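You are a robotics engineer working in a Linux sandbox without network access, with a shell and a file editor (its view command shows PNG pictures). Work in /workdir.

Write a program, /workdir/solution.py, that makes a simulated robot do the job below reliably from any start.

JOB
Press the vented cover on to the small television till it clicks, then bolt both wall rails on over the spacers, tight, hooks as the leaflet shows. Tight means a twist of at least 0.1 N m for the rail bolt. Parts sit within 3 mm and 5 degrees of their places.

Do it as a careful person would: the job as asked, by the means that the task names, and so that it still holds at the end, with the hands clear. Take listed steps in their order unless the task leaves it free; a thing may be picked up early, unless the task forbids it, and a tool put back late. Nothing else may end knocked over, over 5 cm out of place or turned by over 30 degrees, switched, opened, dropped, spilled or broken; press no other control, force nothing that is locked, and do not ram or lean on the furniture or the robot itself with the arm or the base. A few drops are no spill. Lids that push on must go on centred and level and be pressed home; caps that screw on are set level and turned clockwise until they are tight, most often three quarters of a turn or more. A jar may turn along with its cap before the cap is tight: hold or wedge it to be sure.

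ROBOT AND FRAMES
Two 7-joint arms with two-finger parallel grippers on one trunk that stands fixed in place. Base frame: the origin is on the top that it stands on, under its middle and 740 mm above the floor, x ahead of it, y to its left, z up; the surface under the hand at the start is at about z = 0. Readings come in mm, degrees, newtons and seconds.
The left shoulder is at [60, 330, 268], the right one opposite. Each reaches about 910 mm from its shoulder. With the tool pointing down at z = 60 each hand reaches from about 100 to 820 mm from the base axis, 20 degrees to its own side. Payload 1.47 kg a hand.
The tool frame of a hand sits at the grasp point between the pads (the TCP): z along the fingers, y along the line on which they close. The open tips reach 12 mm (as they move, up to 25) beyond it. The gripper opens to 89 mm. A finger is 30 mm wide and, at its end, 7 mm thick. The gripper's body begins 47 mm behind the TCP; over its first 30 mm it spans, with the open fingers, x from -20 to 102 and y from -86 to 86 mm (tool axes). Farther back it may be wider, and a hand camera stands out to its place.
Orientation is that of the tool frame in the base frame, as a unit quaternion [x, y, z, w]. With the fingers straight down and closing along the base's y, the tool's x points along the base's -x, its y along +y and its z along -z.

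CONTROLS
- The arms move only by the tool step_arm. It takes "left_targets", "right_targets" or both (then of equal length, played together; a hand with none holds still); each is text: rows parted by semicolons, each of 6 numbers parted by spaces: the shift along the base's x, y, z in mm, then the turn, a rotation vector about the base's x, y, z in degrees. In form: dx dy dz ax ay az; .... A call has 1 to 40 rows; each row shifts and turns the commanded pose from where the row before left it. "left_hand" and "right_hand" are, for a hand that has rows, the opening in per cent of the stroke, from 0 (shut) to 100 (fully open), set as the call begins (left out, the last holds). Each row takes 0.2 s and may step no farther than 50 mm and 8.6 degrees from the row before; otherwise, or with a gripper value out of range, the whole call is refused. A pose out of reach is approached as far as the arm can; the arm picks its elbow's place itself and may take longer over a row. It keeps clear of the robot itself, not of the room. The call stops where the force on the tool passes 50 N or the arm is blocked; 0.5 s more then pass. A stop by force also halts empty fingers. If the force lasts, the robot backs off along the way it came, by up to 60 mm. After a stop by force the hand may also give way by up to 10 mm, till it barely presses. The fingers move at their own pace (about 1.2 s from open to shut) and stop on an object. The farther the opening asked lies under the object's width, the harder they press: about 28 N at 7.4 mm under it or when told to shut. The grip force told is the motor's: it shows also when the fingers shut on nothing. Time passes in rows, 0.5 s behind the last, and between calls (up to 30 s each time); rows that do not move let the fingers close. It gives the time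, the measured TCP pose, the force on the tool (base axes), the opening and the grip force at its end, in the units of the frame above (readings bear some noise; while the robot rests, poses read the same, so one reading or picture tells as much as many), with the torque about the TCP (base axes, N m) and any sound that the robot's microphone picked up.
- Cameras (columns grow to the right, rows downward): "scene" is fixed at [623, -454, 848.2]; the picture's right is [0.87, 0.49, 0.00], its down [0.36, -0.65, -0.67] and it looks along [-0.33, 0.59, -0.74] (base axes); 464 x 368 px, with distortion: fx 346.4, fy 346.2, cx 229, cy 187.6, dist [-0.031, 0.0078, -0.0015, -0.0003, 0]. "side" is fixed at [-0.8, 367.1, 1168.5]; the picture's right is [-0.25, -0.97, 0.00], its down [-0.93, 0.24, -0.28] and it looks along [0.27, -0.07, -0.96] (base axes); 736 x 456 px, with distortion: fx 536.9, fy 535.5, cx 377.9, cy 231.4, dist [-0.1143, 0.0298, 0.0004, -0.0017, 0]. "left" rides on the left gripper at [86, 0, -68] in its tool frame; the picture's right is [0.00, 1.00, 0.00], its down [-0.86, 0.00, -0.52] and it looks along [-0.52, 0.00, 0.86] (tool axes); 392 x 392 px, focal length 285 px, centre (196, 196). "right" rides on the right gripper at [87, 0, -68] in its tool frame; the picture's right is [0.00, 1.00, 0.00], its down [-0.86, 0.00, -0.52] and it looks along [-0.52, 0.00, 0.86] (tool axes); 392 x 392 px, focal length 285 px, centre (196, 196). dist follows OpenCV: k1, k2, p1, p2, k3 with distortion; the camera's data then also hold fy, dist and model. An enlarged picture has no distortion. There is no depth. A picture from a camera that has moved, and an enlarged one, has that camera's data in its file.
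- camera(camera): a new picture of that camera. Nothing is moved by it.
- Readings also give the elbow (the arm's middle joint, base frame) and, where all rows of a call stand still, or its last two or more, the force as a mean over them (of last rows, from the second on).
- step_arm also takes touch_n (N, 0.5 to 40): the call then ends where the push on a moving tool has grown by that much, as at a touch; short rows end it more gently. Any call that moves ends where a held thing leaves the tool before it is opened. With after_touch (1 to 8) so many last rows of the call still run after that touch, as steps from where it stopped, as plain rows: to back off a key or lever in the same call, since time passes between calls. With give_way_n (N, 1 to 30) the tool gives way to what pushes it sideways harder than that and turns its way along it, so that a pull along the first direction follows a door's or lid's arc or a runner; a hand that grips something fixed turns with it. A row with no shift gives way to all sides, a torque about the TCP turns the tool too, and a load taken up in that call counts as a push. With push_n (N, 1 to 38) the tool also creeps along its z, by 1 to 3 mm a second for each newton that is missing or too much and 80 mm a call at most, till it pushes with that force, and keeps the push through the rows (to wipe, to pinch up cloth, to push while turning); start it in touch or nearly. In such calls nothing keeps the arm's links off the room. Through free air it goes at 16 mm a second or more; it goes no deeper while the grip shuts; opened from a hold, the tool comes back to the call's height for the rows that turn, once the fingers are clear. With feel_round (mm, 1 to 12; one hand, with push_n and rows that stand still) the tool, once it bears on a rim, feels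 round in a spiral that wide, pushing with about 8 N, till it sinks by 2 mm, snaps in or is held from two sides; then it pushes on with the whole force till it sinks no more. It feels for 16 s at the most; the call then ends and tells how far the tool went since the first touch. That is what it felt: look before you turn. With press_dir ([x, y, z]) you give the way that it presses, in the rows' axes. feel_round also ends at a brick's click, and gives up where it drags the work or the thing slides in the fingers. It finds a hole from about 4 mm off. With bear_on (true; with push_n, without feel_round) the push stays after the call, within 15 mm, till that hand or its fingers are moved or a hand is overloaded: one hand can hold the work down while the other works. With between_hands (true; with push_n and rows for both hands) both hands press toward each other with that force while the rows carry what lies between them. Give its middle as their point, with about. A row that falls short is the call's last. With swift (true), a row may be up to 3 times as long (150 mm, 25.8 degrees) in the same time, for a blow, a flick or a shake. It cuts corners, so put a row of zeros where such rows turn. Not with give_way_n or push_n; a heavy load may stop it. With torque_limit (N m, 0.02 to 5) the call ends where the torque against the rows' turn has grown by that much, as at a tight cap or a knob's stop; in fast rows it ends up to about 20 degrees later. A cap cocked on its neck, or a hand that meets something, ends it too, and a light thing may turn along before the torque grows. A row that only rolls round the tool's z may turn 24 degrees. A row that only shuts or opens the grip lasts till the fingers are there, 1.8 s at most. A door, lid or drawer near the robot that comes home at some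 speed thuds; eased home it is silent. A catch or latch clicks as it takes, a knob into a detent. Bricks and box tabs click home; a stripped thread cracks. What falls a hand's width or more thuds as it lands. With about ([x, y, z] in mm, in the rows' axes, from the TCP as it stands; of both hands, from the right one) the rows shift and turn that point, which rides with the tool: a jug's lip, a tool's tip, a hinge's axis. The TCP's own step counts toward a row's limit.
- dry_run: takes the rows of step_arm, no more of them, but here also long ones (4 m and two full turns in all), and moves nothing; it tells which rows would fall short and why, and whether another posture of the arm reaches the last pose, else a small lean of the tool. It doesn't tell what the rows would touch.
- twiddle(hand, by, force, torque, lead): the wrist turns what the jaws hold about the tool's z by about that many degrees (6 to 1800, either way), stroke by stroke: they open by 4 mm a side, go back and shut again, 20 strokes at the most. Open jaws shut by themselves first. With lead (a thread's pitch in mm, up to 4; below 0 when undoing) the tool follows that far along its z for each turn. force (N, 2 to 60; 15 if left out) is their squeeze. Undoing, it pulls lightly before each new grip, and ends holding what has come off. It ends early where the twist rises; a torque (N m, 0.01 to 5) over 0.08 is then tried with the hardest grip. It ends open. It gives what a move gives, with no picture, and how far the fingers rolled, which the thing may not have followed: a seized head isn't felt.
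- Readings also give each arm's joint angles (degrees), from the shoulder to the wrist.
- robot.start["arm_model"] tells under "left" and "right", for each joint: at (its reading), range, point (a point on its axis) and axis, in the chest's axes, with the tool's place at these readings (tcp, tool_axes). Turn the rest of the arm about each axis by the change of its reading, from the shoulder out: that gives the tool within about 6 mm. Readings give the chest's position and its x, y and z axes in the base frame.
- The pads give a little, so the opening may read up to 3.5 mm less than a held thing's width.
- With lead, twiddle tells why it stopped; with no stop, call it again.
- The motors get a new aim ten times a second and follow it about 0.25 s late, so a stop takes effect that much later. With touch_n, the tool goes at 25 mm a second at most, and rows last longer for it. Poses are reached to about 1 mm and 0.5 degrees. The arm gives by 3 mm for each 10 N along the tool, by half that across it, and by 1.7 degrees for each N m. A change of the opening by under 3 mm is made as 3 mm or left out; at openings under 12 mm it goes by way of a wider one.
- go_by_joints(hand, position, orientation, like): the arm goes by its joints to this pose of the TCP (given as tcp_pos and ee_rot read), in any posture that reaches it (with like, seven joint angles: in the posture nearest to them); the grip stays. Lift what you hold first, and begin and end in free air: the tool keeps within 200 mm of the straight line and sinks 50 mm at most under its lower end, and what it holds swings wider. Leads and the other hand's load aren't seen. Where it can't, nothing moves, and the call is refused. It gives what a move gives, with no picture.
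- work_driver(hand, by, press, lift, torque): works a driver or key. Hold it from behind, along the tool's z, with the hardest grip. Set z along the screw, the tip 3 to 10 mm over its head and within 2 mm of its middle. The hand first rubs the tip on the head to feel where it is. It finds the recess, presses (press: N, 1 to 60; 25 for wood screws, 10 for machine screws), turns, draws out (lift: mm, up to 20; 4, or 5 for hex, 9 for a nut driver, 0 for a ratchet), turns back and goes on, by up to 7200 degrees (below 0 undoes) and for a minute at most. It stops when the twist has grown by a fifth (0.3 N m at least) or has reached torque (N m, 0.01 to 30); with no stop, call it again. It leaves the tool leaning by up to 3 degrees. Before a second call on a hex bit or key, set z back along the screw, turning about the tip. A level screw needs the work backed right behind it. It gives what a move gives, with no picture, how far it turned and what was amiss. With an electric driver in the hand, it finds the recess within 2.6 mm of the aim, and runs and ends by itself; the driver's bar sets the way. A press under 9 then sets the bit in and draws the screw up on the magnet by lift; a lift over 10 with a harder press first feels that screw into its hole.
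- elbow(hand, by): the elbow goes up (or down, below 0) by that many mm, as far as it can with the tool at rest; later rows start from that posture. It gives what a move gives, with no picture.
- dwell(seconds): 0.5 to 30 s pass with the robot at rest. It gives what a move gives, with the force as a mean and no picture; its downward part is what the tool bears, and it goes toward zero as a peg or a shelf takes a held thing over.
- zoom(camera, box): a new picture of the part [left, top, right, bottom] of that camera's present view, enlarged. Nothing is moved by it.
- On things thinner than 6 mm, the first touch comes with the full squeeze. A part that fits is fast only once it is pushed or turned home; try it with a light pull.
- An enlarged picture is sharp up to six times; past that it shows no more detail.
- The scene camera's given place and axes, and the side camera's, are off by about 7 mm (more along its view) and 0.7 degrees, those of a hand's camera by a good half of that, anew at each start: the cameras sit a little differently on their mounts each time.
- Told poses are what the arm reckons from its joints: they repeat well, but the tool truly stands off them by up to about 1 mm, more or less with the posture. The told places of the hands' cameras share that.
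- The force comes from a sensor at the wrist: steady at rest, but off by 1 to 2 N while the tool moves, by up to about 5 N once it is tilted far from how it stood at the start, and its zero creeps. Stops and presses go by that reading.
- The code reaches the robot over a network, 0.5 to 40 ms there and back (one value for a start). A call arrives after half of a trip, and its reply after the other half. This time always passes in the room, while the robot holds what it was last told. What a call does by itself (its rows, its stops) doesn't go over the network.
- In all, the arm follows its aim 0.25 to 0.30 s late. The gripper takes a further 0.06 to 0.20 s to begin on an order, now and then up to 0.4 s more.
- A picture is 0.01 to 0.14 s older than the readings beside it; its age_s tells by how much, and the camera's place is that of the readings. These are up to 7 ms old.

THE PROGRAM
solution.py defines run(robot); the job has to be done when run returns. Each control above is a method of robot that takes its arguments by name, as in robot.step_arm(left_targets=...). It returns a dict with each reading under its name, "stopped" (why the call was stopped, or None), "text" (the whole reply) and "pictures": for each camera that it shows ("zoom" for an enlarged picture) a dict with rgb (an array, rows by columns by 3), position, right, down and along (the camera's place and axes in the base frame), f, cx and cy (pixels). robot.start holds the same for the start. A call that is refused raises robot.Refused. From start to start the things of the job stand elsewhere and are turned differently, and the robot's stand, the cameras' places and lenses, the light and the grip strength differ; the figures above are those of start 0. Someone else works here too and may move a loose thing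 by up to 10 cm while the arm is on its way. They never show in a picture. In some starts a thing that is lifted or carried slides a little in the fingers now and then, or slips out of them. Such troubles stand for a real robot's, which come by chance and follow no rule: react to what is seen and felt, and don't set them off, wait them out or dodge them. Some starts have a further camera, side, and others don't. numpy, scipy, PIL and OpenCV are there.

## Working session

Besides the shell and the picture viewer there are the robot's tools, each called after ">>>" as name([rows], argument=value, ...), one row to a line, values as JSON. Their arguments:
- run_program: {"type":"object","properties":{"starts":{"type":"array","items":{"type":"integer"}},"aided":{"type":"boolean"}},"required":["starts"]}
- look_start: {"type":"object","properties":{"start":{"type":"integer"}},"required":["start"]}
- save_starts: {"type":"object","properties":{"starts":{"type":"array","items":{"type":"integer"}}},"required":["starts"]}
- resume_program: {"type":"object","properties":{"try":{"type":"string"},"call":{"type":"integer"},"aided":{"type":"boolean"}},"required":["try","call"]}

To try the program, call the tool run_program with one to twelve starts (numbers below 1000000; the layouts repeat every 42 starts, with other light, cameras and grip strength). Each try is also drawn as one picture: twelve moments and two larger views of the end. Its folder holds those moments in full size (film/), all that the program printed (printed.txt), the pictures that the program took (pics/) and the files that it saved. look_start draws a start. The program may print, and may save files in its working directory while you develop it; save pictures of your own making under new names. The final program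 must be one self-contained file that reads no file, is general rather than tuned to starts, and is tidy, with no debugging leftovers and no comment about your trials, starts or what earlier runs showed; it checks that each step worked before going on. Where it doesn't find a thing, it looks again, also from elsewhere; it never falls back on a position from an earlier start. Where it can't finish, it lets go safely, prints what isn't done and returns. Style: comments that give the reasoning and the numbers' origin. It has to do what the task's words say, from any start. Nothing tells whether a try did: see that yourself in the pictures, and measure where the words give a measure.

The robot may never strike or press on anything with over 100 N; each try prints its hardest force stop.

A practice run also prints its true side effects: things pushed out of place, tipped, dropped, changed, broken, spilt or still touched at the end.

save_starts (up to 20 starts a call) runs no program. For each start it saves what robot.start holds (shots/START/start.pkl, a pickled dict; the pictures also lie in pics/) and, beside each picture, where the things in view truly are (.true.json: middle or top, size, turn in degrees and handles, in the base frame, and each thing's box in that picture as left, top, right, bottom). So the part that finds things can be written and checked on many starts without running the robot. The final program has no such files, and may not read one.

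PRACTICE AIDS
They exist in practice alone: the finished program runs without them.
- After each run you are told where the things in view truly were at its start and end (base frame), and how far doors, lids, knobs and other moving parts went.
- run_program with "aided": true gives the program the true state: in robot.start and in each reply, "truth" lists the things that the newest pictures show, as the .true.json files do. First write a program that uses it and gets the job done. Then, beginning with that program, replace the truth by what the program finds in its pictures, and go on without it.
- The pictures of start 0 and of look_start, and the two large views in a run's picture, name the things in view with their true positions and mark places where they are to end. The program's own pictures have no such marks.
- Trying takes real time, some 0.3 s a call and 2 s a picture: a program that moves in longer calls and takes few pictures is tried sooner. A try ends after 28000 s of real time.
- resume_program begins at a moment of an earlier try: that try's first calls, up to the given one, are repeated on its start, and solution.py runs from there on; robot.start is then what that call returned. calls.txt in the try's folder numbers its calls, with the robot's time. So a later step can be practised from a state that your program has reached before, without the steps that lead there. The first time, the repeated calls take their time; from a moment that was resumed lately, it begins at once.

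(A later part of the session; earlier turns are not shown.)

```bash
cd /workdir && cat src/p7_job.py src/dev.py; cat build.sh sub.py again.py summ.py
```

```text
# -------------------------------------------------------------------------------------- the job

# Height of each part's underside in its place; a bolt first rests on its thread, 5 mm short of tight.
SEAT = {"cover": 36.5, "spacer": BOSS_TOP, "rail": 69.0, "bolt": 54.0}
ATTEMPTS = 8


class Shifted(Trouble):
    """The set is not where it was measured."""


def hears(reply, *sounds):
    return any(line.startswith("heard") and sound in line for line in reply["text"].splitlines() for sound in sounds)


class Job(Handler):
    def seat(self, kind, *bosses):
        return self.room.tv * Pose(BOSSES[list(bosses)].mean(0) + SEAT[kind] * UP)

    def sight(self, arm, boss, reach=4.0):
        """The level shift from where the mark at a boss ought to be to where this camera sees it.

        The arm's errors differ with its posture, so each place is measured from right over it.
        """
        place = self.find_mark(arm, boss, reach=reach)
        if place is None:
            raise Shifted("the television is not where it was")
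        return place - self.mark(boss)

    def fit_cover(self):
        seat = self.seat("cover", 0, 1, 2, 3)
        arm = self.fetch("cover", [seat])
        self.bring(arm, seat)
        self.hold_at(arm, seat, 14)
        height = self.lower(arm, seat, 2, 6)
        note("cover touch", round(height, 1))
        # Push fits take up to 24 N. If 30 do nothing, the cover rests on something: feel for its seat.
        snapped = any(hears(arm.press(force, **options), "snap", "click")
                      for force, options in ((10, {}), (30, {}), (8, {"feel_round": 4}), (30, {})))
        note("cover", round(arm.load.p[2] - seat.p[2], 1), snapped, arm.read("ft_force"))
        self.check_hold(arm)
        if not snapped:
            arm.rise(10, stride=3)      # the arm's give under that push
            arm.aim = arm.pose
            if not arm.rise(10, stride=1, touch_n=8)["stopped"]:    # it came along with a light pull
                raise Shifted("the cover did not snap on")
        arm.held.fitted = True
        self.let_go(arm, seat, arm.width + 14, 60)

    def fit_spacer(self, boss):
        arm = self.fetch("spacer", [self.seat("spacer", boss)])
        seat = self.bring(arm, self.seat("spacer", boss))
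        seat = seat.shifted(self.sight(arm, boss))
        self.hold_at(arm, seat, 12)
        height = self.lower(arm, seat, 1, 3)
        note("spacer touch", round(height, 1))
        if height > 2:      # on the rim of its well in the cover, which is 4.5 mm deep
            arm.press(6, feel_round=3)
            self.check_hold(arm)
            note("spacer felt", round(arm.load.p[2] - seat.p[2], 1))
            if arm.load.p[2] - seat.p[2] > 2.5:
                raise Trouble("the spacer does not go into its well")
        thing, width, thing.fitted = arm.held, arm.width, True
        tool = self.let_go(arm, seat, 26, 40)
        top = self.find_mark(arm, boss, "spacer")
        if top is None or norm((top - seat.p)[:2]) > 2.2:   # one that stands 4.5 mm high shows 2.7 mm off
            self.close_on(arm, thing, tool, width, 26)
            raise Shifted("the spacer does not sit in its well")
        self.stages[boss] = "spacer"

    def fit_rail(self, *bosses):
        seat = self.seat("rail", *bosses)
        arm = self.fetch("rail", [seat])
        self.bring(arm, seat)
        # Held 45 mm aside, the rail leaves the spacer under the camera in view.
        aside = seat.R[:, 1] * 45 * np.sign(seat.inverse()(arm.base)[1])
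        self.hold_at(arm, seat.shifted(aside), OVER_SEAT["rail"], within=2)
        aim = seat.shifted(self.sight(arm, min(bosses, key=lambda b: norm(self.mark(b) - arm.camera().p))))
        self.hold_at(arm, aim, OVER_SEAT["rail"], within=2)
        self.hold_at(arm, aim, 14)
        thing, width = arm.held, arm.width
        for _ in range(4):
            height = self.lower(arm, aim, 1, 3)
            note("rail touch", round(height, 1))
            thing.fitted = True
            tool = self.let_go(arm, seat, 42, 90)
            error = self.rail_error(arm, bosses)
            # The bolts will pull the rail into line, but along it their slots leave 3 mm of play.
            note("rail error", error and (error.p[:2].round(1), round(error.yaw, 2)))
            if error and abs(error.p[0]) < 1.4 and abs(error.p[1]) + abs(error.R[1, 0]) * 50 < 1.1:
                for boss in bosses:
                    self.stages[boss] = "rail"
                return
            arm.move(tool.shifted(20 * UP))
            self.close_on(arm, thing, tool, width, 42)
            if error is None:
                raise Shifted("the rail's slots are not over the spacers")
            aim = level(*arm.load.p[:2], seat.p[2], arm.load.yaw) * error.inverse()
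            arm.rise(4, stride=2)
            self.hold_at(arm, aim, 4, within=0.25)
        raise Trouble("the rail does not stay in its place")

    def rail_error(self, arm, bosses):
        """A rail's pose as counted from the bores of its two spacers, or None where they do not show."""
        offsets = []
        for boss in bosses:
            place = Pose(self.mark(boss, "rail"), self.room.tv.R)
            found = find_slot(arm.look(place.p, 36), place)
            if not found:
                return None
            offsets.append(np.subtract(*found) @ place.R)
        ends = BOSSES[list(bosses)] * [1, 0, 0]
        return match(ends, ends + offsets)

    def fit_bolt(self, boss):
        arm = self.fetch("bolt", [self.seat("bolt", boss)])
        seat = self.bring(arm, self.seat("bolt", boss))
        place = Pose(self.mark(boss), self.room.tv.R)
        eye = arm.camera().p - place.p
        if eye[2] < 1.3 * norm(eye[:2]):    # the rail's hook hides the slot from a lower camera
            arm.rise(1.3 * norm(eye[:2]) - eye[2])
        found = find_slot(arm.look(place.p, 36), place)
        if not found:
            raise Shifted("the slot for the bolt is not where it was")
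        slot, bore = found
        seat = seat.shifted(bore - place.p)
        # The slot is only 1 mm wider than the bolt: go in at its middle and draw the rail into line.
        self.hold_at(arm, seat.shifted(0.7 * ((slot - bore) @ place.R[:, 1]) * place.R[:, 1]), 21)
        height = self.lower(arm, seat, 1, 2.5)
        note("bolt touch", round(height, 1), (bore - place.p)[:2].round(1))
        if 3 < height < 16:     # on the spacer; the rail's floor would stop it at 17
            self.hold_at(arm, seat, height + 0.5, within=0.3)
            height = self.lower(arm, seat, 1, 2.5)
            note("bolt touch 2", round(height, 1))
        if height > 3:
            arm.press(4, feel_round=3)
            self.check_hold(arm)
            note("bolt felt", round(arm.load.p[2] - seat.p[2], 1))
            if arm.load.p[2] - seat.p[2] > 5:
                raise Trouble("the bolt does not go into its hole")
        # Opened by 3 mm, the fingers are still 1 mm clear of the rail's walls.
        arm.held.fitted = True
        self.let_go(arm, seat, 14, 40)
        head = self.find_mark(arm, boss, "bolt")
        if head is None:
            raise Trouble("the bolt is not in its hole")
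        self.stages[boss] = "bolt"

    def tighten(self, boss):
        heads = [self.room.tv * Pose(place + MARKS["bolt"][0] * UP) for place in BOSSES]
        arm = self.fetch("driver", heads)
        head = self.bring(arm, heads[boss])
        head = head.shifted(self.sight(arm, boss, reach=12))
        self.hold_at(arm, head, 6, within=0.7)
        # The driver's clutch clicks when the bolt is tight. Its bit is then 2.7 mm in the head.
        reply = self.link("work_driver", hand=arm.side, by=3600, press=12, lift=4)
        arm.aim = arm.pose
        depth = MARKS["tight"][0] - arm.load.p[2]
        note("drive", round(head.tilt, 1), round(depth, 1), (arm.load.p - head.p)[:2].round(1), arm.read("wrist_torque"), [l for l in reply["text"].split("\n") if l.startswith(("heard", "stopped"))])
        arm.move(arm.aim * level(0, 0, -7), stride=0.7)     # eased out: a jerk can drag the set along
        arm.rise(OVER_SEAT["driver"], stride=10)
        arm.aim = arm.pose
        self.check_hold(arm)
        if "twist has grown" not in reply["text"] or depth < 0.5:
            raise Trouble("the bolt was not driven home")
        self.stages[boss] = "tight"

    def put_driver_back(self):
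        for arm in self.arms:
            if arm.held:
                self.set_down(arm)

    def persist(self, step, *arguments):
        """Try a step till it works, with a fresh look or a fresh grip after each failure."""
        for attempt in range(ATTEMPTS):
            try:
                return step(*arguments)
            except Trouble as trouble:
                reason = trouble
                note("TROUBLE", step.__name__, arguments, trouble)
                peek(None)
            with suppress(Trouble):
                self.back_off()
            with suppress(Trouble):
                if isinstance(reason, Shifted):
                    self.find_tv_again()
                for arm in self.arms:
                    if arm.held and attempt % 3 == 2:
                        self.set_down(arm)
        raise reason

    def back_off(self):
        """Draw the hands up from the work."""
        for arm in self.arms:
            lowest = arm.load.p[2] if arm.held else arm.pose.p[2] - 25
            if lowest < 110:
                arm.rise(8, stride=2)
                arm.rise(110 - lowest, stride=15)
                arm.aim = arm.pose
            self.check_hold(arm)

    def prepare(self):
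        for arm in self.arms:       # clear of the driver and the leaflet, wherever they are
            arm.rise(max(1.0, 330 - arm.pose.p[2]))
        self.find_tv()
        for arm in self.arms:
            self.calibrate(arm)
        self.survey(lambda: all(len(self.loose(kind)) >= count for kind, count in NEEDED.items()))
        self.room.surveyed = True

    def run(self):
        steps = [("find the television and the parts", self.prepare), ("press the cover on", self.fit_cover)]
        steps += [(f"set spacer {i + 1}", self.fit_spacer, i) for i in range(4)]
        steps += [("lay the left rail", self.fit_rail, 2, 3), ("lay the right rail", self.fit_rail, 0, 1)]
        steps += [(f"put in bolt {i + 1}", self.fit_bolt, i) for i in range(4)]
        steps += [(f"tighten bolt {i + 1}", self.tighten, i) for i in range(4)]
        steps += [("put the driver back", self.put_driver_back)]
        try:
            while steps:
                self.persist(*steps[0][1:])
                steps.pop(0)
            print("Done: the cover is on and both rails are bolted tight.")
        except Trouble as trouble:
            print(f"Stopped, as {trouble}. Not done:", ", ".join(name for name, *_ in steps))
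        for arm in self.arms:
            if arm.held:
                with suppress(Trouble):
                    self.set_down(arm)
            with suppress(Trouble):
                arm.park()


def run(robot):
    Job(robot).run()


# ===== development only: record every call for offline replay
import pickle, time, traceback
class Rec:
    def __init__(s, robot):
        s._r = robot; s.start = robot.start; s.Refused = robot.Refused; s.log = []
    def __getattr__(s, name):
        def call(**kw):
            try:
                r = getattr(s._r, name)(**kw)
            except s._r.Refused as e:
                s.log.append((name, kw, str(e))); raise
            keep = dict(r); keep['pictures'] = {k: dict(p, rgb=cv2.imencode('.png', p['rgb'])[1]) for k, p in r.get('pictures', {}).items()}
            s.log.append((name, kw, keep))
            return r
        return call
_run = run
def run(robot):
    global REC
    REC = rec = Rec(robot); t0 = time.process_time()
    try:
        _run(rec)
    except Exception:
        print(traceback.format_exc()[-1500:])
    finally:
        pickle.dump((robot.start, rec.log), open('rec.pkl', 'wb'))
        print('calls', len(rec.log), 'cpu', round(time.process_time() - t0))
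LOG = []
def note(*a):
    if 'REC' not in globals(): return LOG.append(a)
    open('notes.txt', 'a').write(' '.join(str(x) for x in (len(REC.log), *a)).replace('\n', ' ') + '\n')
    if str(a[0]).startswith('TROUBLE'): print(len(REC.log), *a)
NAMES = {'spacer': 'rail spacer', 'bolt': 'rail bolt', 'rail': 'short wall rail', 'cover': 'vented cover', 'driver': 'electric cross screwdriver'}
def peek(arm):
    """aided runs only: log the true pose of the held thing against the believed one"""
    if 'truth' not in REC.start: return
    if arm is None or arm.held is None:
        T = REC._r.camera(camera='scene')['truth']; T = T['things'] if isinstance(T, dict) else T
        note('truth', [(t['name'][-8:], t['centre'], t.get('yaw'), t.get('tilt')) for t in T]); return
    T = REC._r.camera(camera=arm.side)['truth']; T = T['things'] if isinstance(T, dict) else T
    k = arm.held.kind; pose = arm.pose * arm.grip
    mid = pose([0, 0, {'spacer': 7, 'bolt': 13, 'rail': 13, 'cover': 19.5, 'driver': 153}[k]])
    c = [t for t in T if t['name'] == NAMES[k]]
    if not c: note('peek', k, 'unseen'); return
    t = min(c, key=lambda t: norm(t['centre'] - mid))
    note('peek', k, 'off(tool)', ((t['centre'] - mid) @ arm.pose.R).round(1), 'tilt', t.get('tilt'), round(pose.tilt, 1), 'yaw', round(wrap(t['yaw'] - pose.yaw, 90)) if k in ('rail', 'cover', 'driver') else '')
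#!/bin/bash
# build.sh [extra files]: concatenates the parts into solution.py
cd /workdir/src; cat p0_head.py p1_geom.py p2_arm.py p3_vis.py p4_bench.py p5_scout.py p6_handle.py p7_job.py "$@" > ../solution.py; cd ..; python3 -c "import solution" && wc -l solution.py
def sub(f,a,b):
    f='/workdir/src/'+f; s=open(f).read(); assert s.count(a)==1,(f,a,s.count(a)); open(f,'w').write(s.replace(a,b))
"""replays a recorded run through the Job offline: job=again(dir, upto_call[, module])"""
import importlib.util,sys,numpy as np,cv2
from rec import load
class End(BaseException): pass
class Refused(Exception): pass
class Fake:
    Refused=Refused
    def __init__(s,d,upto): s.start,s.log=load(d); s.n=0; s.upto=upto
    def __getattr__(s,name):
        def call(**kw):
            if s.n>=min(s.upto,len(s.log)): raise End()
            n,k,r=s.log[s.n]; s.n+=1
            if n!=name: print('DIVERGED at',s.n,n,name); raise End()
            if isinstance(r,str): raise Refused(r)
            r=dict(r); r['pictures']={c:dict(p,rgb=cv2.imdecode(p['rgb'],1)) for c,p in r.get('pictures',{}).items()}
            return r
        return call
def module(path):
    spec=importlib.util.spec_from_file_location('sol',path); m=importlib.util.module_from_spec(spec); sys.modules['sol']=m; spec.loader.exec_module(m); return m
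def again(d,upto,own=True,stop_on_trouble=False):
    m=module(d+'/solution.py' if own else 'solution.py'); m.peek=lambda a:None
    f=Fake(d,upto); job=m.Job(f)
    def note(*a):
        m.LOG.append((f.n,*a))
        if stop_on_trouble and f.n>=upto and str(a[0]).startswith('TROUBLE'): raise End()
    m.note=note
    try: job.run()
    except End: pass
    return m,job
"""summ.py runs/021*: compact account of unusual events in the notes"""
import sys,re,numpy as np
def nums(s): return [float(x) for x in re.findall(r'-?\d+\.?\d*(?:e-?\d+)?',s)]
for d in sys.argv[1:]:
    out=[]
    try: L=open(d+'/notes.txt').read().splitlines()
    except FileNotFoundError: continue
    for l in L:
        n,t=l.split(' ',1); t=t.strip(); v=nums(t)
        if t.startswith('TROUBLE'): out.append(f'{n}!{t[8:]}')
        elif t.startswith('in hand'):
            if v[0]==1 and (abs(v[3])>2 or abs(v[4])>3 or v[5]<0.5) or v[0]==0 and (abs(v[1])>1.6 or v[5]<0.5): out.append(f'{n} {t[3:]}')
        elif t.startswith('peek'):
            if len(v)>=3 and (max(map(abs,v[:2]))>1.9 or abs(v[2])>2.5 or len(v)>4 and abs(v[3]-v[4])>2.5): out.append(f'{n} {t}')
        elif 'felt' in t or 'touch 2' in t or t.startswith(('again',)): out.append(f'{n} {t}')
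        elif t.startswith('rail error'):
            if len(v)<3 or abs(v[0])>1.2 or abs(v[1])+abs(v[2])*.87>1.0: out.append(f'{n} {t}')
        elif t.startswith('drive'):
            if v[1]<2.5 or max(map(abs,v[2:4]))>1.8 or 'click' not in t: out.append(f'{n} {t[:110]}')
        elif t.startswith('mark'):
            if 'None' in t or max(map(abs,v[1:]))>1.8: out.append(f'{n} {t}')
        elif t.startswith('cover ') and 'touch' not in t and ('False' in t): out.append(f'{n} {t}')
        elif t.startswith('cal') and (v[1]>0.35 or v[0]<22): out.append(f'{n} {t[:70]}')
        elif t.startswith('home') and abs(v[0])>4: out.append(f'{n} {t[:12]}')
    print(d[5:],'calls',L[-1].split()[0],'|',' | '.join(re.sub(r'\s+',' ',o) for o in out))
```

```bash
cd /workdir && cat src/p4_bench.py src/p5_scout.py
```

```text
# ----------------------------------------------------------------------- finding loose things

def hulls(shot, thing):
    """The outline of each solid of a thing as this camera sees it: (own corners, pixels)."""
    for solid in thing.solids():
        pixels = shot.project(thing.pose(solid)).astype(np.float32)
        order = cv2.convexHull(pixels, clockwise=True, returnPoints=False)[:, 0]
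        yield solid[order], pixels[order]


def stencil(shot, thing):
    mask = np.zeros(shot.rgb.shape[:2], np.uint8)
    for _, pixels in hulls(shot, thing):
        cv2.fillConvexPoly(mask, np.round(np.clip(pixels, -2000, 3000) * 8).astype(np.int32), 1, shift=3)
    return mask > 0


def silhouette(shot, thing, spacing):
    """The outline of a thing against the bench, as a light patch."""
    parts = list(hulls(shot, thing))
    edges = []
    for corners, own in parts:
        for start, end in zip(corners, np.roll(corners, -1, 0)):
            inset = (end - start) / (2 * (count := int(norm(end - start) / spacing) + 1))
            for edge in line(start + inset, end - inset * 0.99, 1, count):
                pixel = shot.project(thing.pose(edge[:3])).tolist()
                if all(other is own or cv2.pointPolygonTest(other, pixel, False) < 0 for _, other in parts):
                    edges.append(edge)
    return np.array(edges)


def rail_slots(polarity, z):
    return np.concatenate([oblong(x, half, 3.5, z, polarity, half / 4) for x, half in ((-50, 6), (0, 20), (50, 6))])


def centroid(mask):
    return np.argwhere(mask).mean(0)[::-1]


def lying(kind, yaw):
    """The pose of a toppled spacer or bolt at the origin, its top end toward `yaw`."""
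    tilt, height = {"spacer": (90.0, 8.0), "bolt": (83.5, 3.0)}[kind]   # a bolt rests on head and tip
    return level(0, 0, height, yaw) * nudge([0, 0, 0, 0, tilt, 0])


class BenchView:
    """A picture of the bench, in which parts are told from the wood by their colour.

    Wood has log(red / blue) of about 0.6, in shadow too; black, white and steel parts lie some
    0.4 under that whatever the camera's colour cast. `strange` is 0 on wood and 1 on such parts.
    """

    def __init__(self, shot, room):
        self.shot, self.room = shot, room
        self.logs = np.log(cv2.GaussianBlur(shot.rgb, (0, 0), 1.0) + 6)
        warmth = self.logs[..., 0] - self.logs[..., 2]
        self.ground = shot.on_plane(np.moveaxis(np.indices(warmth.shape)[::-1], 0, -1), 0)
        bench = room.on_bench(self.ground)
        usual = np.clip(np.percentile(warmth[bench], 85), 0.4, 0.9) if bench.any() else 0.6
        wood = (bench & (abs(warmth - usual) < 0.25)).astype(np.float32)
        # The varnish pales where a lamp is mirrored in it, so compare with the wood close by.
        window = (len(warmth) // 5,) * 2
        nearby = (cv2.blur(warmth * wood, window) + 0.02 * (usual - 0.05)) / (cv2.blur(wood, window) + 0.02)
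        self.strange = np.clip((nearby - warmth) / 0.38, 0, 1).astype(np.float32)
        yellow = 2 * self.logs[..., 1] - self.logs[..., 0] - self.logs[..., 2]
        self.yellow = (yellow - np.median(yellow[wood > 0] if wood.any() else 0)) * (self.strange < 0.5)

    def is_gone(self, thing):
        """True where bare wood shows in the place of a thing."""
        if thing.kind not in ("cover", "spacer", "rail", "bolt", "other") or not self.shot.shows(thing.middle(), 12):
            return False
        mask = stencil(self.shot, thing)
        return mask.any() and self.strange[mask].mean() < 0.25

    def refine(self, thing, reach):
        """Fit a thing's outline, leaving it on the bench; gives the pose and how well it agrees."""
        small = thing.kind in ("spacer", "bolt")
        shot = self.shot.showing(100 + 60 * self.strange)
        frame = level(*thing.middle()[:2])
        own = frame.inverse() * thing.pose
        outline = silhouette(shot, thing, 1.5 if small else 5)
        if thing.kind == "rail":    # wood shows through the slots
            outline = np.r_[outline, rail_slots(-1, 1.5)]
        turn = 12 if thing.toppled else 0 if small else 5
        pose, agreement = fit(shot, moved(outline, own), frame, [reach, reach, 0, 0, 0, turn], 1.2 if small else 3)
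        return pose * own, agreement

    def rectangles(self, image, length, width, least, turns):
        """Places where a rectangle is higher in `image` than a band round it, the best first."""
        cell = 3.0
        middle = self.shot.on_plane([len(image) / 2] * 2, 12)
        half = cell * int(min(520, 0.9 * norm(middle - self.shot.camera.p)) / cell)
        view, places = self.shot.plan(level(*middle), half, cell, image.astype(np.float32))
        known = np.isfinite(view)
        steps = np.arange(-42, 43) * cell
        best, best_yaw = np.zeros(view.shape), np.zeros(view.shape)
        for yaw in np.arange(0, turns, 3):
            c, s = np.cos(np.radians(yaw)), np.sin(np.radians(yaw))
            out = np.maximum(abs(steps[:, None] * c + steps * s) - length / 2, abs(steps * c - steps[:, None] * s) - width / 2)
            score = (mean_over(np.where(known, view, 0), out < -2)
                     - mean_over(np.where(known, view, 0.5 * least), (out > 3) & (out < 12)))
            best_yaw[score > best], best = yaw, np.maximum(best, score)
        best *= self.room.on_bench(places) & (prism_gaps(places, self.room.furniture()) > 0)
        while best.max() > least:
            at = np.unravel_index(best.argmax(), best.shape)
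            yield level(*places[at][:2], 0, best_yaw[at])
            u, v, _ = np.moveaxis(level(*places[at], best_yaw[at]).inverse()(places), -1, 0)
            best[(abs(u) < length) & (abs(v) < width)] = 0

    def lightness(self, pose, x, z, half):
        """The mean log brightness of a small level patch of a thing; NaN where it is out of sight.

        Wood counts as black, so that the bench beyond a part is not taken for a label or a hook.
        """
        view, _ = self.shot.plan(pose * level(x, 0, z), half, 1.0, self.logs * (self.strange[..., None] > 0.35))
        return np.nan if self.shot.is_behind_finger(pose([x, 0, z])) else view.mean()

    def covers(self):
        """The cover; of its four possible turns the right one has the pale label at x = -58."""
        for pose in self.rectangles(self.strange, 165, 165, 0.55, 90):
            turns = [pose * level(0, 0, 0, yaw) for yaw in (0, 90, 180, 270)]
            labels = np.array([self.lightness(turn, -56, 23, 8) for turn in turns])
            if np.isfinite(labels).all() and labels.max() > np.sort(labels)[-2] + 0.15:
                pose, agreement = self.refine(Thing("cover", turns[labels.argmax()]), 14)
                if agreement > 0.55:
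                    yield Thing("cover", pose)

    def rails(self):
        """The rails; the end with the steel hook is the lighter one."""
        for pose in self.rectangles(self.strange, 200, 36, 0.55, 180):
            fits = [self.refine(Thing("rail", pose * level(0, 0, 0, yaw)), 21) for yaw in (0, 180)]
            hooks = np.array([self.lightness(turn, 90, 26, 5) for turn, _ in fits])
            pose, agreement = fits[hooks.argmax()]
            if abs(hooks[0] - hooks[1]) > 0.2 and agreement > 0.7:
                yield Thing("rail", pose)

    def bolt_blocks(self):
        """The bolts' wooden block: yellower than the bench, with four dark holes 34 mm apart."""
        for pose in self.rectangles(self.yellow, 134, 30, 0.03, 180):
            light, _ = self.shot.plan(pose * level(0, 0, 18), 70, 1.0, self.logs[..., 0])
            r = radii(7, 1.0)
            pits = np.nan_to_num(ndimage.minimum_filter(light, footprint=(r > 5.5) & (r < 7)) - light)
            if sum(pits[i:i + 17, 64:77].max() > 0.25 for i in (11, 45, 79, 113)) >= 3:
                yield Thing("bolt block", pose)

    def drivers(self):
        """The electric driver, by the white cross on its blue top, and the block it stands in."""
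        blue = (self.logs[..., 2] - self.logs[..., 0] > 0.55) & (self.logs[..., 2] - self.logs[..., 1] > 0.33)
        marks, _ = ndimage.label(ndimage.binary_fill_holes(blue) & ~blue)
        for mark in np.flatnonzero(np.bincount(marks.ravel())[1:] > 20) + 1:
            points = self.shot.on_plane(np.argwhere(marks == mark)[:, ::-1], DRIVER_TOP)
            middle = points.mean(0)
            arms = (points - middle) @ [1, 1j, 0]
            fourfold = (arms**4).sum() / (abs(arms) ** 4).sum()
            round_it = self.shot.sample(self.shot.project(middle + circle(14, 0, 0)[None, :, :3]), blue.astype(np.float32))
            if 4 < abs(arms).max() < 11 and abs(fourfold) > 0.3 and round_it.mean() > 0.9:
                # The block's long side faces the one who works here.
                yaw = wrap(np.degrees(np.angle(fourfold)) / 4, 90) + 90
                yield Thing("driver", level(*middle[:2], DRIVER_TOP - 220, yaw))

    def patches(self):
        """Strange patches with wood all round them: (mask, middle, area in square mm)."""
        labels, _ = ndimage.label(self.strange > 0.5)
        rim = np.r_[labels[0], labels[-1], labels[:, 0], labels[:, -1]]
        for label in np.setdiff1d(np.flatnonzero(np.bincount(labels.ravel()) > 25), np.r_[0, rim]):
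            mask = ndimage.binary_fill_holes(labels == label)
            middle = self.shot.on_plane(centroid(mask), 12)
            if self.room.on_bench(middle, 5) and prism_gaps(middle, self.room.furniture()) > 0:
                yield mask, middle, mask.sum() * self.shot.pixel_size(middle) ** 2

    def identify(self, mask):
        """The spacer or bolt, standing or lying, whose silhouette covers a patch best, and how well."""
        guesses = [Thing(kind, level(0, 0)) for kind in ("spacer", "bolt")]
        guesses += [Thing("spacer", lying("spacer", yaw)) for yaw in range(0, 180, 10)]
        guesses += [Thing("bolt", lying("bolt", yaw)) for yaw in range(0, 360, 10)]
        aim, scores = centroid(mask), []
        for guess in guesses:
            z = guess.middle()[2]
            guess.pose = guess.pose.shifted(self.shot.on_plane(aim, z) - guess.middle())
            guess.pose = guess.pose.shifted(self.shot.on_plane(aim, z) - self.shot.on_plane(centroid(stencil(self.shot, guess)), z))
            drawn = stencil(self.shot, guess)
            # Things stand until they are upset, and seen from afar a spacer looks alike either way.
            scores.append((drawn & mask).sum() / (drawn | mask).sum() + 0.03 * (not guess.toppled))
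        return guesses[np.argmax(scores)], max(scores)

    def things(self):
        """All that is recognised here; what else lies clear of the rest is an obstacle."""
        found = [*self.covers(), *self.rails(), *self.bolt_blocks(), *self.drivers()]
        taken = np.zeros(self.strange.shape, bool)
        for thing in found + [t for t in self.room.things if t.kind in ("driver", "tool block")]:
            taken |= stencil(self.shot, thing)
        for mask, middle, area in self.patches():
            if taken[mask].mean() > 0.2 or area < 60:
                continue
            thing, overlap = self.identify(mask) if area < 520 else (None, 0)
            if overlap < 0.72:
                points = self.shot.on_plane(np.argwhere(mask)[:, ::-1], 12)[:, :2]
                (x, y), (length, width), yaw = cv2.minAreaRect(points.astype(np.float32))
                if max(length, width) > 260 or min(length, width) > 60:
                    continue
                thing = Thing("other", level(x, y, 0, yaw), [(0, 0, length / 2, width / 2, 0, 0, 32)])
            found.append(thing)
        return found


# -------------------------------------------------------------------------------- looking round

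NEEDED = {"cover": 1, "spacer": 4, "rail": 2, "bolt": 4, "driver": 1}
# What shows from above at a boss as the work goes on is always a light ring or spot:
# (height, inner radius, outer radius). Of a spacer under a rail only a patch shows in the slot.
MARKS = {"boss": (BOSS_TOP, 2.6, 8.25), "spacer": (69.0, 3.2, 8.0), "rail": (69.0, 0, 5.5),
         "bolt": (80.0, 0, 5.5), "tight": (75.0, 0, 5.5)}


class Scout:
    """Finds the set and the parts, and keeps the picture of the room up to date."""

    def __init__(self, robot):
        self.link, self.room = Link(robot), Room()
        self.arms = [Arm(self.link, side, self.room) for side in ("right", "left")]
        self.arms[0].other, self.arms[1].other = self.arms[::-1]
        self.stages = ["boss"] * 4      # how far the work is at each boss
        self.lost_at = None             # where a part was last missed

    def go(self, arm, q):
        arm.other.park()
        arm.travel(q)

    def view(self, arms, target, distance, turns=range(0, 360, 30), pitches=(20, 0)):
        """Point a camera at a place; `turns` count from the line from the arm's base to it."""
        options = []
        for arm in arms:
            turn, pitch = grid(turns, pitches)
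            q, costs = arm.postures(*viewpoints(target, distance, bearing(target - arm.base) + turn, pitch))
            costs += abs(pitch - pitches[0]) / 20 + abs(q - arm.q).max(1) / 200 + 2 * arm.parked
            options += [(cost, arm, posture) for cost, posture in zip(costs, q) if np.isfinite(cost)]
        for _, arm, q in sorted(options, key=lambda option: option[0])[:3]:
            with suppress(Trouble):
                self.go(arm, q)
                return arm
        raise Trouble("no camera can be brought there")

    def find_tv(self):
        """Find the set by its circuit board and bosses, from high over the bench."""
        arm = self.arms[0]
        for y in (0, -150, 120, -60):
            with suppress(Trouble):
                self.view([arm], np.array([350.0, y, 0]), 640, (150, 180, 210), (31, 20))
            board = find_board(arm.picture([0, 0, PICTURE, PICTURE]))
            if board is not None:
                frame = level(*board[:2], BOSS_TOP)
                scores, places = ring_scores(arm.look(frame.p, 230), frame, 110, *MARKS["boss"][1:])
                # The set lies as in the leaflet's view from above, its foot toward the robot.
                square, score = find_square([scores] * 4, places, range(-30, 31))
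                if score > 0.4:
                    self.room.tv = square * level(0, 0, -BOSS_TOP)
                    arm.other.parked = False
                    return
        raise Trouble("the television was not found")

    def calibrate(self, arm):
        """Look at the bosses from all round: the camera's true mounting makes the views agree."""
        top, shots = self.room.tv([0, 0, BOSS_TOP]), []
        for turn, pitch, distance, aside in [
                (330, 25, 250, 60), (280, 0, 190, 0), (240, 20, 280, -80), (180, -12, 200, 0),
                (180, 10, 260, 80), (130, 25, 200, 0), (90, -5, 260, -70), (30, 15, 200, 0)]:
            target = top + spin(UP, bearing(top - arm.base) + turn) @ [0, aside, 0]
            with suppress(Trouble):
                self.view([arm], target, distance, [turn], (pitch, pitch / 2, 0))
                shots.append(arm.look(top, 190))
        for rough in (True, False):
            sightings = []
            for shot in shots:
                square = self.room.tv * level(0, 0, BOSS_TOP)
                if rough:   # the mount is least sure along the view, which changes the square's size
                    maps = [ring_scores(shot, square.shifted(z * UP), 90, *MARKS["boss"][1:]) for z in range(-18, 19, 6)]
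                    square, _ = max((find_square([scores] * 4, places, range(-3, 4)) for scores, places in maps),
                                    key=lambda result: result[1])
                for i, boss in enumerate(BOSSES):
                    reach = 3.5 if rough else 1.5
                    pose, agreement = fit(shot, BOSS, square * Pose(boss), [reach, reach, 0, 0, 0, 0], 1.0)
                    if agreement > 0.6:
                        sightings.append((shot, i, shot.project(pose.p)))
            if len(sightings) < 14:
                raise Trouble(f"the {arm.side} camera does not see the bosses")
            arm.camera_error, self.room.tv, spread = calibrate(sightings, self.room.tv)
        note("cal", arm.side, len(sightings), round(spread, 2), "err", arm.camera_error.round(3).tolist(), "tv", np.r_[self.room.tv.p, self.room.tv.yaw].round(2).tolist())
        if spread > 1.0:    # the arm's own errors leave up to 0.4 mm
            raise Trouble(f"the {arm.side} camera's views do not agree")

    def mark(self, boss, stage=None):
        """Where the mark at a boss ought to be."""
        return self.room.tv(BOSSES[boss] + MARKS[stage or self.stages[boss]][0] * UP)

    def find_mark(self, arm, boss, stage=None, reach=4.0):
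        """Where it is, as this arm's camera sees it from here; None if it is not within reach."""
        stage = stage or self.stages[boss]
        place = self.mark(boss, stage)
        shot = arm.look(place, 26 + 2 * reach)
        if stage == "rail":
            found = (find_slot(shot, Pose(place, self.room.tv.R)) or (None, None))[1]
        else:
            found = find_ring(shot, place, *MARKS[stage][1:], reach)
        note("mark", boss, stage, None if found is None else (found - place)[:2].round(1))
        return found

    def find_tv_again(self):
        """Measure the set anew after it has been shifted; what is fitted to it has gone along."""
        old = self.room.tv
        for distance, half in ((300, 90), (480, 180)):
            arm = self.view([a for a in self.arms if not a.held], old([0, 0, 70]), distance, pitches=(31, 20))
            shot = arm.panorama()
            maps = [ring_scores(shot, old * level(0, 0, height), half, inner, outer)
                    for height, inner, outer in map(MARKS.get, self.stages)]
            square, score = find_square([scores for scores, _ in maps], maps[0][1], np.arange(-20, 20, 0.5))
            self.room.tv = level(*square.p[:2], 0, square.yaw)
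            seen = [(boss, place) for boss in range(4) if (place := self.find_mark(arm, boss)) is not None]
            note("again", round(score, 2), len(seen), (self.room.tv.p - old.p).round(1), round(self.room.tv.yaw - old.yaw, 1))
            if len(seen) >= 3:
                self.room.tv = match(BOSSES[[boss for boss, _ in seen]], np.array([place for _, place in seen]))
                for thing in self.room.things:
                    if thing.fitted:
                        thing.pose = self.room.tv * old.inverse() * thing.pose
                return
            self.room.tv = old
        raise Trouble("the television was not found again")

    def loose(self, kind):
        held = [arm.held for arm in self.arms]
        return [t for t in self.room.things if t.kind == kind and not t.fitted and t not in held]

    def scan(self, shot):
        """Bring the list of things up to date with a picture of the bench."""
        view, things = BenchView(shot, self.room), self.room.things
        fixed = [arm.held for arm in self.arms] + [t for t in things if t.fitted]
        things[:] = [t for t in things if t in fixed or not view.is_gone(t)]
        for new in view.things():
            near = 12 if new.kind in ("spacer", "bolt") else 25
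            same = [t for t in things if t not in fixed and t.kind != "tool block"
                    and (t.kind == "driver") == (new.kind == "driver")
                    and norm((t.middle() - new.middle())[:2]) < (near if t.kind == new.kind else 12)]
            if new.kind == "other":
                known = [p for t in things for p in t.prisms()]
                if not known or prism_gaps(new.pose.p, known) > 8:
                    things.append(new)
            elif same:
                same[0].kind, same[0].pose, same[0].shape = new.kind, new.pose, new.shape
            else:
                if new.kind in ("driver", "cover", "bolt block"):      # there is but one
                    gone = (new.kind, "tool block") if new.kind == "driver" else (new.kind,)
                    things[:] = [t for t in things if t.kind not in gone or t in fixed]
                things.append(new)
                if new.kind == "driver":
                    things.append(Thing("tool block", new.pose * level(0, 0, -6)))
        return view

    def survey(self, enough, near=None):
        """Look over the bench, each time at what is least seen, until `enough()`."""
        tv = self.room.tv
        cells = tv(np.column_stack(grid(range(-360, 360, 24), range(-600, 601, 24), [0.0])))
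        standing = self.room.furniture() + self.arms[0].column() + self.arms[1].column()
        cells = cells[self.room.on_bench(cells) & (prism_gaps(cells + UP, standing) > 0)]
        weights = np.ones(len(cells)) if near is None else 0.03 + np.exp(-norm((cells - near)[:, :2]) / 90)
        lookouts = []
        for arm in self.arms:
            x, y, turn, height, pitch = grid(range(160, 560, 120), range(-420, 421, 140),
                                             (90, 180, 270), (400, 540), (31, 12))
            targets = np.c_[x, tv.p[1] + y, 0 * x]
            p, R = viewpoints(targets, height, bearing(targets - arm.base) + turn, pitch)
            q, costs = arm.postures(p, R, [0])
            for i in np.flatnonzero(costs < 3):
                u, v, depth = arm.camera(Pose(p[i], R[i])).inverse()(cells).T
                u, v = abs(u / depth), v / depth    # the view spans 0.69; the fingers hide its lower corners
                lookouts.append((arm, q[i], costs[i], (u < 0.6) & (abs(v) < 0.6) & ((v < 0.15) | (u < 0.3))))
        for _ in range(14):
            if enough():
                return True
            gains = [weights[seen].sum() / (1 + 0.1 * cost + 0.5 * arm.parked + abs(q - arm.q).max() / 1000)
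                     for arm, q, cost, seen in lookouts]
            arm, q, _, seen = lookouts.pop(int(np.argmax(gains)))
            with suppress(Trouble):
                self.go(arm, q)
                view = self.scan(arm.panorama())
                bare = view.shot.sample(view.shot.project(cells[None]), view.strange)[0] < 0.5
                weights[seen] *= np.where(bare[seen], 0.15, 0.5)
                note("survey", arm.side, arm.pose.p.round(), {k: len(self.loose(k)) for k in (*NEEDED, "bolt block", "other")})
        return enough()
```

```bash
cd /workdir && cat src/p3_vis.py; ls runs | tail -30
```

```text
# --------------------------------------------------------------------------------------- vision

PICTURE = 392
FOCAL = 284.6


@dataclass
class Shot:
    rgb: np.ndarray
    f: float
    centre: np.ndarray
    tool: Pose
    camera: Pose
    opening: float

    def project(self, points):
        v = (points - self.camera.p) @ self.camera.R
        return self.f * v[..., :2] / np.maximum(v[..., 2:], 1e-3) + self.centre

    def on_plane(self, pixels, z):
        """Where the rays through these pixels meet the level plane at height z."""
        flat = (np.asarray(pixels, float) - self.centre) / self.f
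        rays = np.concatenate([flat, np.ones_like(flat[..., :1])], -1) @ self.camera.R.T
        return self.camera.p + rays * ((z - self.camera.p[2]) / np.minimum(rays[..., 2:], -1e-3))

    def pixel_size(self, points):
        return norm(points - self.camera.p) / self.f

    def shows(self, points, border=3):
        pixels = self.project(points)
        return ((pixels > border) & (pixels < len(self.rgb) - 1 - border)).all(-1)

    def is_behind_finger(self, point):
        fingers, ray = hand_balls(self.opening)[:40], point - self.camera.p
        return (norm(np.cross(self.tool(fingers[:, :3]) - self.camera.p, ray / norm(ray))) < fingers[:, 3] + 4).any()

    def sample(self, pixels, image=None):
        """The picture's values at these pixels, NaN outside it."""
        image = self.rgb if image is None else image
        return cv2.remap(image, np.clip(pixels, -9, 9999).astype(np.float32), None, cv2.INTER_LINEAR,
                         borderValue=(np.nan,) * 3)

    def showing(self, image):
        """The same view with a one-channel image in place of its colours."""
        return replace(self, rgb=np.dstack([image] * 3).astype(np.float32))

    def plan(self, frame, half, cell, image=None):
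        """The level plane of `frame` as seen from straight above, and each cell's place."""
        steps = np.arange(-half, half + cell / 2, cell)
        places = frame(np.stack(np.meshgrid(steps, steps, [0.0], indexing="ij"), -1)[:, :, 0])
        return self.sample(self.project(places), image), places


# An outline is an array of edge points: place, tangent and polarity. Tangents run anticlockwise
# round a patch that is lighter (+1) or darker (-1) than its surroundings, or just different (0).

def circle(radius, centre, polarity, count=40, arc=(0, 360)):
    a = np.radians(np.linspace(*arc, count, endpoint=False))
    c, s = np.cos(a), np.sin(a)
    return np.c_[radius * np.c_[c, s, 0 * a] + centre, -s, c, 0 * a, np.full(count, polarity)]


def line(start, end, polarity, count=12):
    along = np.subtract(end, start) / norm(np.subtract(end, start))
    return np.c_[np.linspace(start, end, count), np.tile([*along, polarity], (count, 1))]


def oblong(x, half_x, half_y, z, polarity, spacing=3.0):
    """The sides of a rectangle on the x axis, without its corners, which may be rounded."""
    corners = np.array([(x + i * half_x, j * half_y, z) for i, j in ((1, -1), (1, 1), (-1, 1), (-1, -1))])
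    return np.concatenate([line(0.8 * a + 0.2 * b, 0.2 * a + 0.8 * b, polarity, int(0.6 * norm(b - a) / spacing) + 2)
                           for a, b in zip(corners, np.roll(corners, -1, 0))])


def moved(outline, pose):
    return np.c_[pose(outline[:, :3]), outline[:, 3:6] @ pose.R.T, outline[:, 6]]


def pierced(outline, eye, depth):
    """The rim of a hole as seen from `eye`: where its wall shows, the lower edge bounds the view."""
    inward = np.cross(UP, outline[:, 3:6])
    outline = outline.copy()
    outline[:, 2] -= depth * (((eye - outline[:, :3]) * inward).sum(-1) > 0)
    return outline


def normals_in(shot, points, tangents):
    """Pixels of outline points and the outward normals there."""
    pixels = shot.project(points)
    along = shot.project(points + 0.1 * tangents) - pixels
    return pixels, along[..., ::-1] * [-1, 1] / (norm(along)[..., None] + 1e-9)


def contrast(shot, image, pixels, across, polarity):
    """The step in an image from outside to inside, zero where the picture ends."""
    step = shot.sample(pixels - across, image) - shot.sample(pixels + across, image)
    return np.nan_to_num(np.where(polarity == 0, norm(step) / 1.7, polarity * step.mean(-1)))


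def search(shot, outline, start, spans, grain):
    """Try all shifts and turns within `spans`, `grain` mm apart; gives the one with the clearest edges."""
    steps = grain * np.repeat([1, np.degrees(1 / norm(outline[:, :3]).max())], 3)
    moves = np.column_stack(grid(*(np.linspace(-span, span, 2 * int(np.ceil(span / step)) + 1)
                                   for span, step in zip(spans, steps))))
    band = max(1.5, 0.8 * grain / shot.pixel_size(start.p))
    image = np.log(cv2.GaussianBlur(shot.rgb, (0, 0), band / 2) + 10)
    scores = []
    for some in np.array_split(moves, len(moves) // 3000 + 1):
        R = (start.R @ nudge(some.T).R).mT
        pixels, normals = normals_in(shot, outline[:, :3] @ R + start(some[:, None, :3]), outline[:, 3:6] @ R)
        # Many faint edges count for more than a few glaring ones.
        scores.append(np.tanh(contrast(shot, image, pixels, band * normals, outline[:, 6]) / 0.2).mean(1))
    return moves[np.argmax(np.concatenate(scores) - 0.03 * norm(moves / np.maximum(spans, 1e-9)))]


def find_edges(shot, image, outline, reach):
    """Look `reach` mm to both sides of each outline point for the clearest edge.

    Gives the pixels found, the normals there, and which points found an edge.
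    """
    pixels, normals = normals_in(shot, outline[:, :3], outline[:, 3:6])
    offsets = np.maximum(reach / shot.pixel_size(outline[:, :3]), 2.5)[:, None] * np.linspace(-1, 1, 41)
    line_up = pixels[:, None] + offsets[..., None] * normals[:, None]
    step = contrast(shot, image, line_up, 1.5 * normals[:, None], outline[:, 6:])
    best = (step * (1 - 0.5 * np.linspace(-1, 1, 41) ** 2))[:, 1:-1].argmax(1) + 1
    rows = np.arange(len(best))
    before, peak, after = (step[rows, best + k] for k in (-1, 0, 1))
    between = np.clip(0.5 * (after - before) / np.maximum(2 * peak - before - after, 1e-6), -1, 1)
    found = pixels + (offsets[rows, best] + between * (offsets[:, 1] - offsets[:, 0]))[:, None] * normals
    return found, normals, peak > 2 + 0.04 * shot.sample(found[None], image)[0].mean(-1)    # over the grain


def fit(shot, outline, start, spans, grain):
    """Move an outline on to a picture's edges; gives its pose and the share of points that agree.

    `spans` tells how far each of the shifts and turns in the outline's own frame may be off.
    One more unknown takes up the blur, which makes light patches grow.
    """
    image = cv2.GaussianBlur(shot.rgb, (0, 0), 1.0)
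    size = shot.pixel_size(start(outline[:, :3]))
    scales = np.r_[spans, 0.15]
    free = scales > 0

    def unpack(x):
        full = np.zeros(7)
        full[free] = x * scales[free]
        return start * nudge(full), full[6]

    def misses(x):
        pose, growth = unpack(x)
        across = ((shot.project(pose(outline[:, :3])) - pixels) * normals).sum(-1)
        return across * size + growth * outline[:, 6]

    x = np.r_[search(shot, outline, start, spans, grain), 0][free] / scales[free]
    for reach in grain * np.array([1.5, 0.9, 0.6]):
        pixels, normals, clear = find_edges(shot, image, moved(outline, unpack(x)[0]), reach)
        scale = max(reach / 4, size.mean())
        x = least_squares(lambda x: np.r_[misses(x)[clear] / scale, x], x, loss="cauchy", max_nfev=12).x
    pose = unpack(x)[0]
    agree = clear & (abs(misses(x)) < np.maximum(0.35 * grain, 1.2 * size))
    return pose, float(agree.sum() / max(shot.shows(pose(outline[:, :3])).sum(), len(outline) / 2))


def radii(half, cell):
    steps = np.arange(-half, half + cell / 2, cell)
    return np.hypot(steps[:, None], steps)


def mean_over(image, mask):
    return cv2.filter2D(image, -1, mask.astype(np.float32) / mask.sum(), borderType=cv2.BORDER_REPLICATE)


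def ring_scores(shot, frame, half, inner, outer, cell=0.7):
    """For each place round `frame`: how much lighter a ring is there than its middle and its rim.

    A mere hole has no `outer` radius, and a light spot no `inner` one.
    """
    view, places = shot.plan(frame, half, cell)
    light = np.log(np.nan_to_num(view @ [1, 1, -1], nan=60.0).clip(0) + 10)    # brass counts as light
    edge = outer or inner + 3
    r = radii(cell * np.ceil((edge + 3) / cell), cell)
    ring = mean_over(light, (r > inner + 0.5) & (r < edge - 0.5))
    scores = [ring - mean_over(light, r < inner - 0.5)] if inner else []
    if outer:       # each quarter of the rim has to be darker, as it is not along a mere edge
        rim, offsets = (r > outer + 0.5) & (r < outer + 3), np.indices(r.shape) - len(r) // 2
        quarters = [mean_over(light, rim & (sign * o > abs(other))) for o, other in (offsets, offsets[::-1]) for sign in (-1, 1)]
        scores.append(2 * ring - np.max(quarters, 0) - np.mean(quarters, 0))
    return np.min(scores, 0), places


def find_ring(shot, place, inner, outer, reach):
    """The exact middle of such a ring within `reach` of a place, or None."""
    scores, places = ring_scores(shot, Pose(place), reach + 12, inner, outer, 0.35)
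    scores[norm(places - place) > reach] = -1
    start = Pose(places.reshape(-1, 3)[scores.argmax()])
    # The light spot is a bolt's head, and its 1 mm chamfer may be lit or dark.
    outlines = [circle(inner, 0, -1)] if inner else [circle(outer - 1, 0, 1), circle(outer, -UP, 1)]
    pose, agreement = max((fit(shot, outline, start, [1.5, 1.5, 0, 0, 0, 0], 0.5) for outline in outlines),
                          key=lambda result: result[1])
    note("  ring", round(agreement, 2), round(scores.max(), 2))
    return pose.p if agreement > 0.45 and scores.max() > 0.1 else None


def find_slot(shot, start):
    """The middles of a rail's slot and of the faint bore of the spacer under it, or None."""
    rim = pierced(oblong(0, 6, 3.5, 2, 1, 0.6), start.inverse()(shot.camera.p), 2)
    slot, slot_agrees = fit(shot, rim, start, [6, 4, 0, 0, 0, 0], 0.6)
    # The slot is hardly wider than the bore, of which only the two ends are sure to show.
    ends = np.r_[circle(3.2, 0, -1, 14, (-50, 57)), circle(3.2, 0, -1, 14, (130, 237))]
    bore, bore_agrees = fit(shot, ends, slot, [3.6, 1.6, 0, 0, 0, 0], 0.4)
    note("  slot", round(slot_agrees, 2), round(bore_agrees, 2), ((slot.p - bore.p) @ start.R)[:2].round(1))
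    return (slot.p, bore.p) if slot_agrees > 0.55 and bore_agrees > 0.4 else None


def find_square(maps, places, yaws):
    """The best four scores, one from each map, that lie as the bosses do; gives their frame and mean."""
    cell = norm(places[1, 0] - places[0, 0])
    ahead = bearing(places[1, 0] - places[0, 0])
    maps = [ndimage.maximum_filter(np.clip(scores, 0, 0.6), 3) + 0.05 * scores for scores in maps]
    best = (-np.inf, None)
    for yaw in yaws:
        offsets = np.round(BOSSES @ spin(UP, yaw).T / cell).astype(int)[:, :2]
        total = sum(ndimage.shift(scores, -offset, order=0) for scores, offset in zip(maps, offsets)) / 4
        at = np.unravel_index(total.argmax(), total.shape)
        if total[at] > best[0]:
            best = (total[at], level(*places[at], ahead + yaw))
    return best[1], best[0]


def find_board(shot):
    """The middle of the green circuit board in the set's open bay, or None."""
    view, places = shot.plan(level(350, 0, 45), 420, 3)
    red, green, blue = np.moveaxis(np.nan_to_num(view), -1, 0)
    share = ndimage.uniform_filter(((green > 1.2 * red + 3) & (green > blue)).astype(float), 27)
    if share.max() < 0.25:      # it is 62 by 125 mm and fills over half of this 81 mm window
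        return None
    patches = ndimage.label(share > 0.6 * share.max())[0]
    return places[patches == patches.flat[share.argmax()]].mean(0)


BOSS = np.r_[circle(8.25, 0, 1), circle(2.6, 0, -1, 20)]


def calibrate(sightings, tv):
    """Fit the camera's mounting error and the bosses' place to (shot, boss, pixel) sightings."""
    def misses(x):
        bosses = (tv * level(x[6], x[7], BOSS_TOP + x[8], x[9]))(BOSSES)
        errors = []
        for shot, boss, pixel in sightings:
            shot.camera = shot.tool * Pose(CAMERA_PLACE, CAMERA_AXES) * nudge(x)
            errors.append((shot.project(bosses[boss]) - pixel) * shot.pixel_size(bosses[boss]))
        # The mount is said to be off by about 4 mm, most along the view, and by 0.4 degrees.
        return np.r_[np.ravel(errors), 0.2 * x[:6] / [3, 3, 6, 0.4, 0.4, 0.4], 0.2 * x[8] / 0.3]

    result = least_squares(misses, np.zeros(10), loss="soft_l1", f_scale=0.3)
    x = result.x
    return x[:6], tv * level(x[6], x[7], 0, x[9]), float(np.sqrt(np.mean(result.fun**2)))


020_start111
021_start112
021_start113
021_start114
021_start115
021_start116
021_start117
021_start118
021_start119
021_start120
021_start121
021_start122
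021_start123
022_start108
023_start108
024_start108
025_start118
025_start124
025_start125
025_start126
025_start127
025_start128
025_start129
025_start130
025_start131
025_start132
025_start133
025_start134
026_start132
027_start132
```

```bash
cd /workdir && python3 summ.py runs/025_start128 runs/025_start129 runs/025_start134 runs/025_start133 | cut -c1-1500; grep -n "TROUBLE" runs/025_start128/notes.txt runs/025_start134/notes.txt
```

```text
025_start128 calls 438 | 74 hand cover 1 [0. 0.4 1.8] 0.5 0.45 | 77 hand cover 1 [0. 0.3 1.9] 0.6 0.41 | 238 rail error (array([ 1.4, -1. ]), 0.25) | 277 bolt touch 2.3 [-0.4 0. ] | 319!fit_bolt (2,) the bolt cannot be brought to its place | 321!fit_bolt (2,) the bolt cannot be brought to its place | 321!fit_bolt (2,) the bolt cannot be brought to its place | 329!fit_bolt (2,) the bolt is not where it was | 355 bolt touch 2.2 [ 0.5 -0.3]
025_start129 calls 500 | 114 hand cover 1 [ 0. -0.2 -3.3] 0.1 0.59 | 114 peek cover off(tool) [ 0.9 -0.2 3.5] tilt 0 0.2 yaw 0 | 213 spacer felt -0.0 | 228!fit_rail (2, 3) the rail slipped out of the fingers | 318 hand bolt 1 [0. 0.1 6.5] -0.5 0.98 | 325 bolt touch 2 8.4 | 326 bolt felt 8.4 | 326!fit_bolt (0,) the bolt does not go into its hole | 328!fit_bolt (0,) the bolt cannot be brought to its place | 328!fit_bolt (0,) the bolt cannot be brought to its place | 337!fit_bolt (0,) the bolt is not where it was | 393 bolt touch 2 -0.4 | 488 hand driver 1 [ 0. 0. -2.1] 0.0 1.0 | 493 drive 0.0 0.8 [-1. 0.3] [-0.03 -0.03 0.1 ] ['heard: click', 'stopped: the twist has grown'] | 497 hand driver 1 [ 0. -0. -2.5] 0.0 1.0
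025_start134 calls 423 | 87 cover touch 2.8 | 219 rail error (array([0.8, 0.9]), -0.31) | 287 bolt touch 2.2 [-0. -0.1] | 312 bolt touch 2.2 [0.6 0. ] | 340 bolt touch 2.4 [ 0.6 -0.4] | 349!fit_bolt (3,) no hand can take a bolt | 401 drive 0.0 3.1 [-0.5 2. ] [0.05 0. 0.09] ['heard: click', 'stopped: the twist has grown'] | 420 peek driver off(tool) [1.3 0.1 2.9] tilt 1 0.1 yaw 0
025_start133 calls 362 | 74 hand cover 1 [-0. -0.1 1.2] -1.2 0.47 | 77 hand cover 1 [-0. 0. -5.2] -0.2 0.6 | 83 cover touch 2.8 | 157 spacer felt 0.0 | 263 bolt touch 2.2 [-0. -1.] | 292 bolt touch 2.7 [ 0.7 -0.6] | 317 bolt felt 0.7 | 327!fit_bolt (3,) no hand can take a bolt | 332!fit_bolt (3,) no hand can take a bolt | 337!fit_bolt (3,) no hand can take a bolt | 342!fit_bolt (3,) no hand can take a bolt | 347!fit_bolt (3,) no hand can take a bolt | 352!fit_bolt (3,) no hand can take a bolt | 357!fit_bolt (3,) no hand can take a bolt | 362!fit_bolt (3,) no hand can take a bolt
runs/025_start128/notes.txt:133:319 TROUBLE fit_bolt (2,) the bolt cannot be brought to its place
runs/025_start128/notes.txt:135:321 TROUBLE fit_bolt (2,) the bolt cannot be brought to its place
runs/025_start128/notes.txt:137:321 TROUBLE fit_bolt (2,) the bolt cannot be brought to its place
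runs/025_start128/notes.txt:141:329 TROUBLE fit_bolt (2,) the bolt is not where it was
runs/025_start134/notes.txt:141:349 TROUBLE fit_bolt (3,) no hand can take a bolt
```

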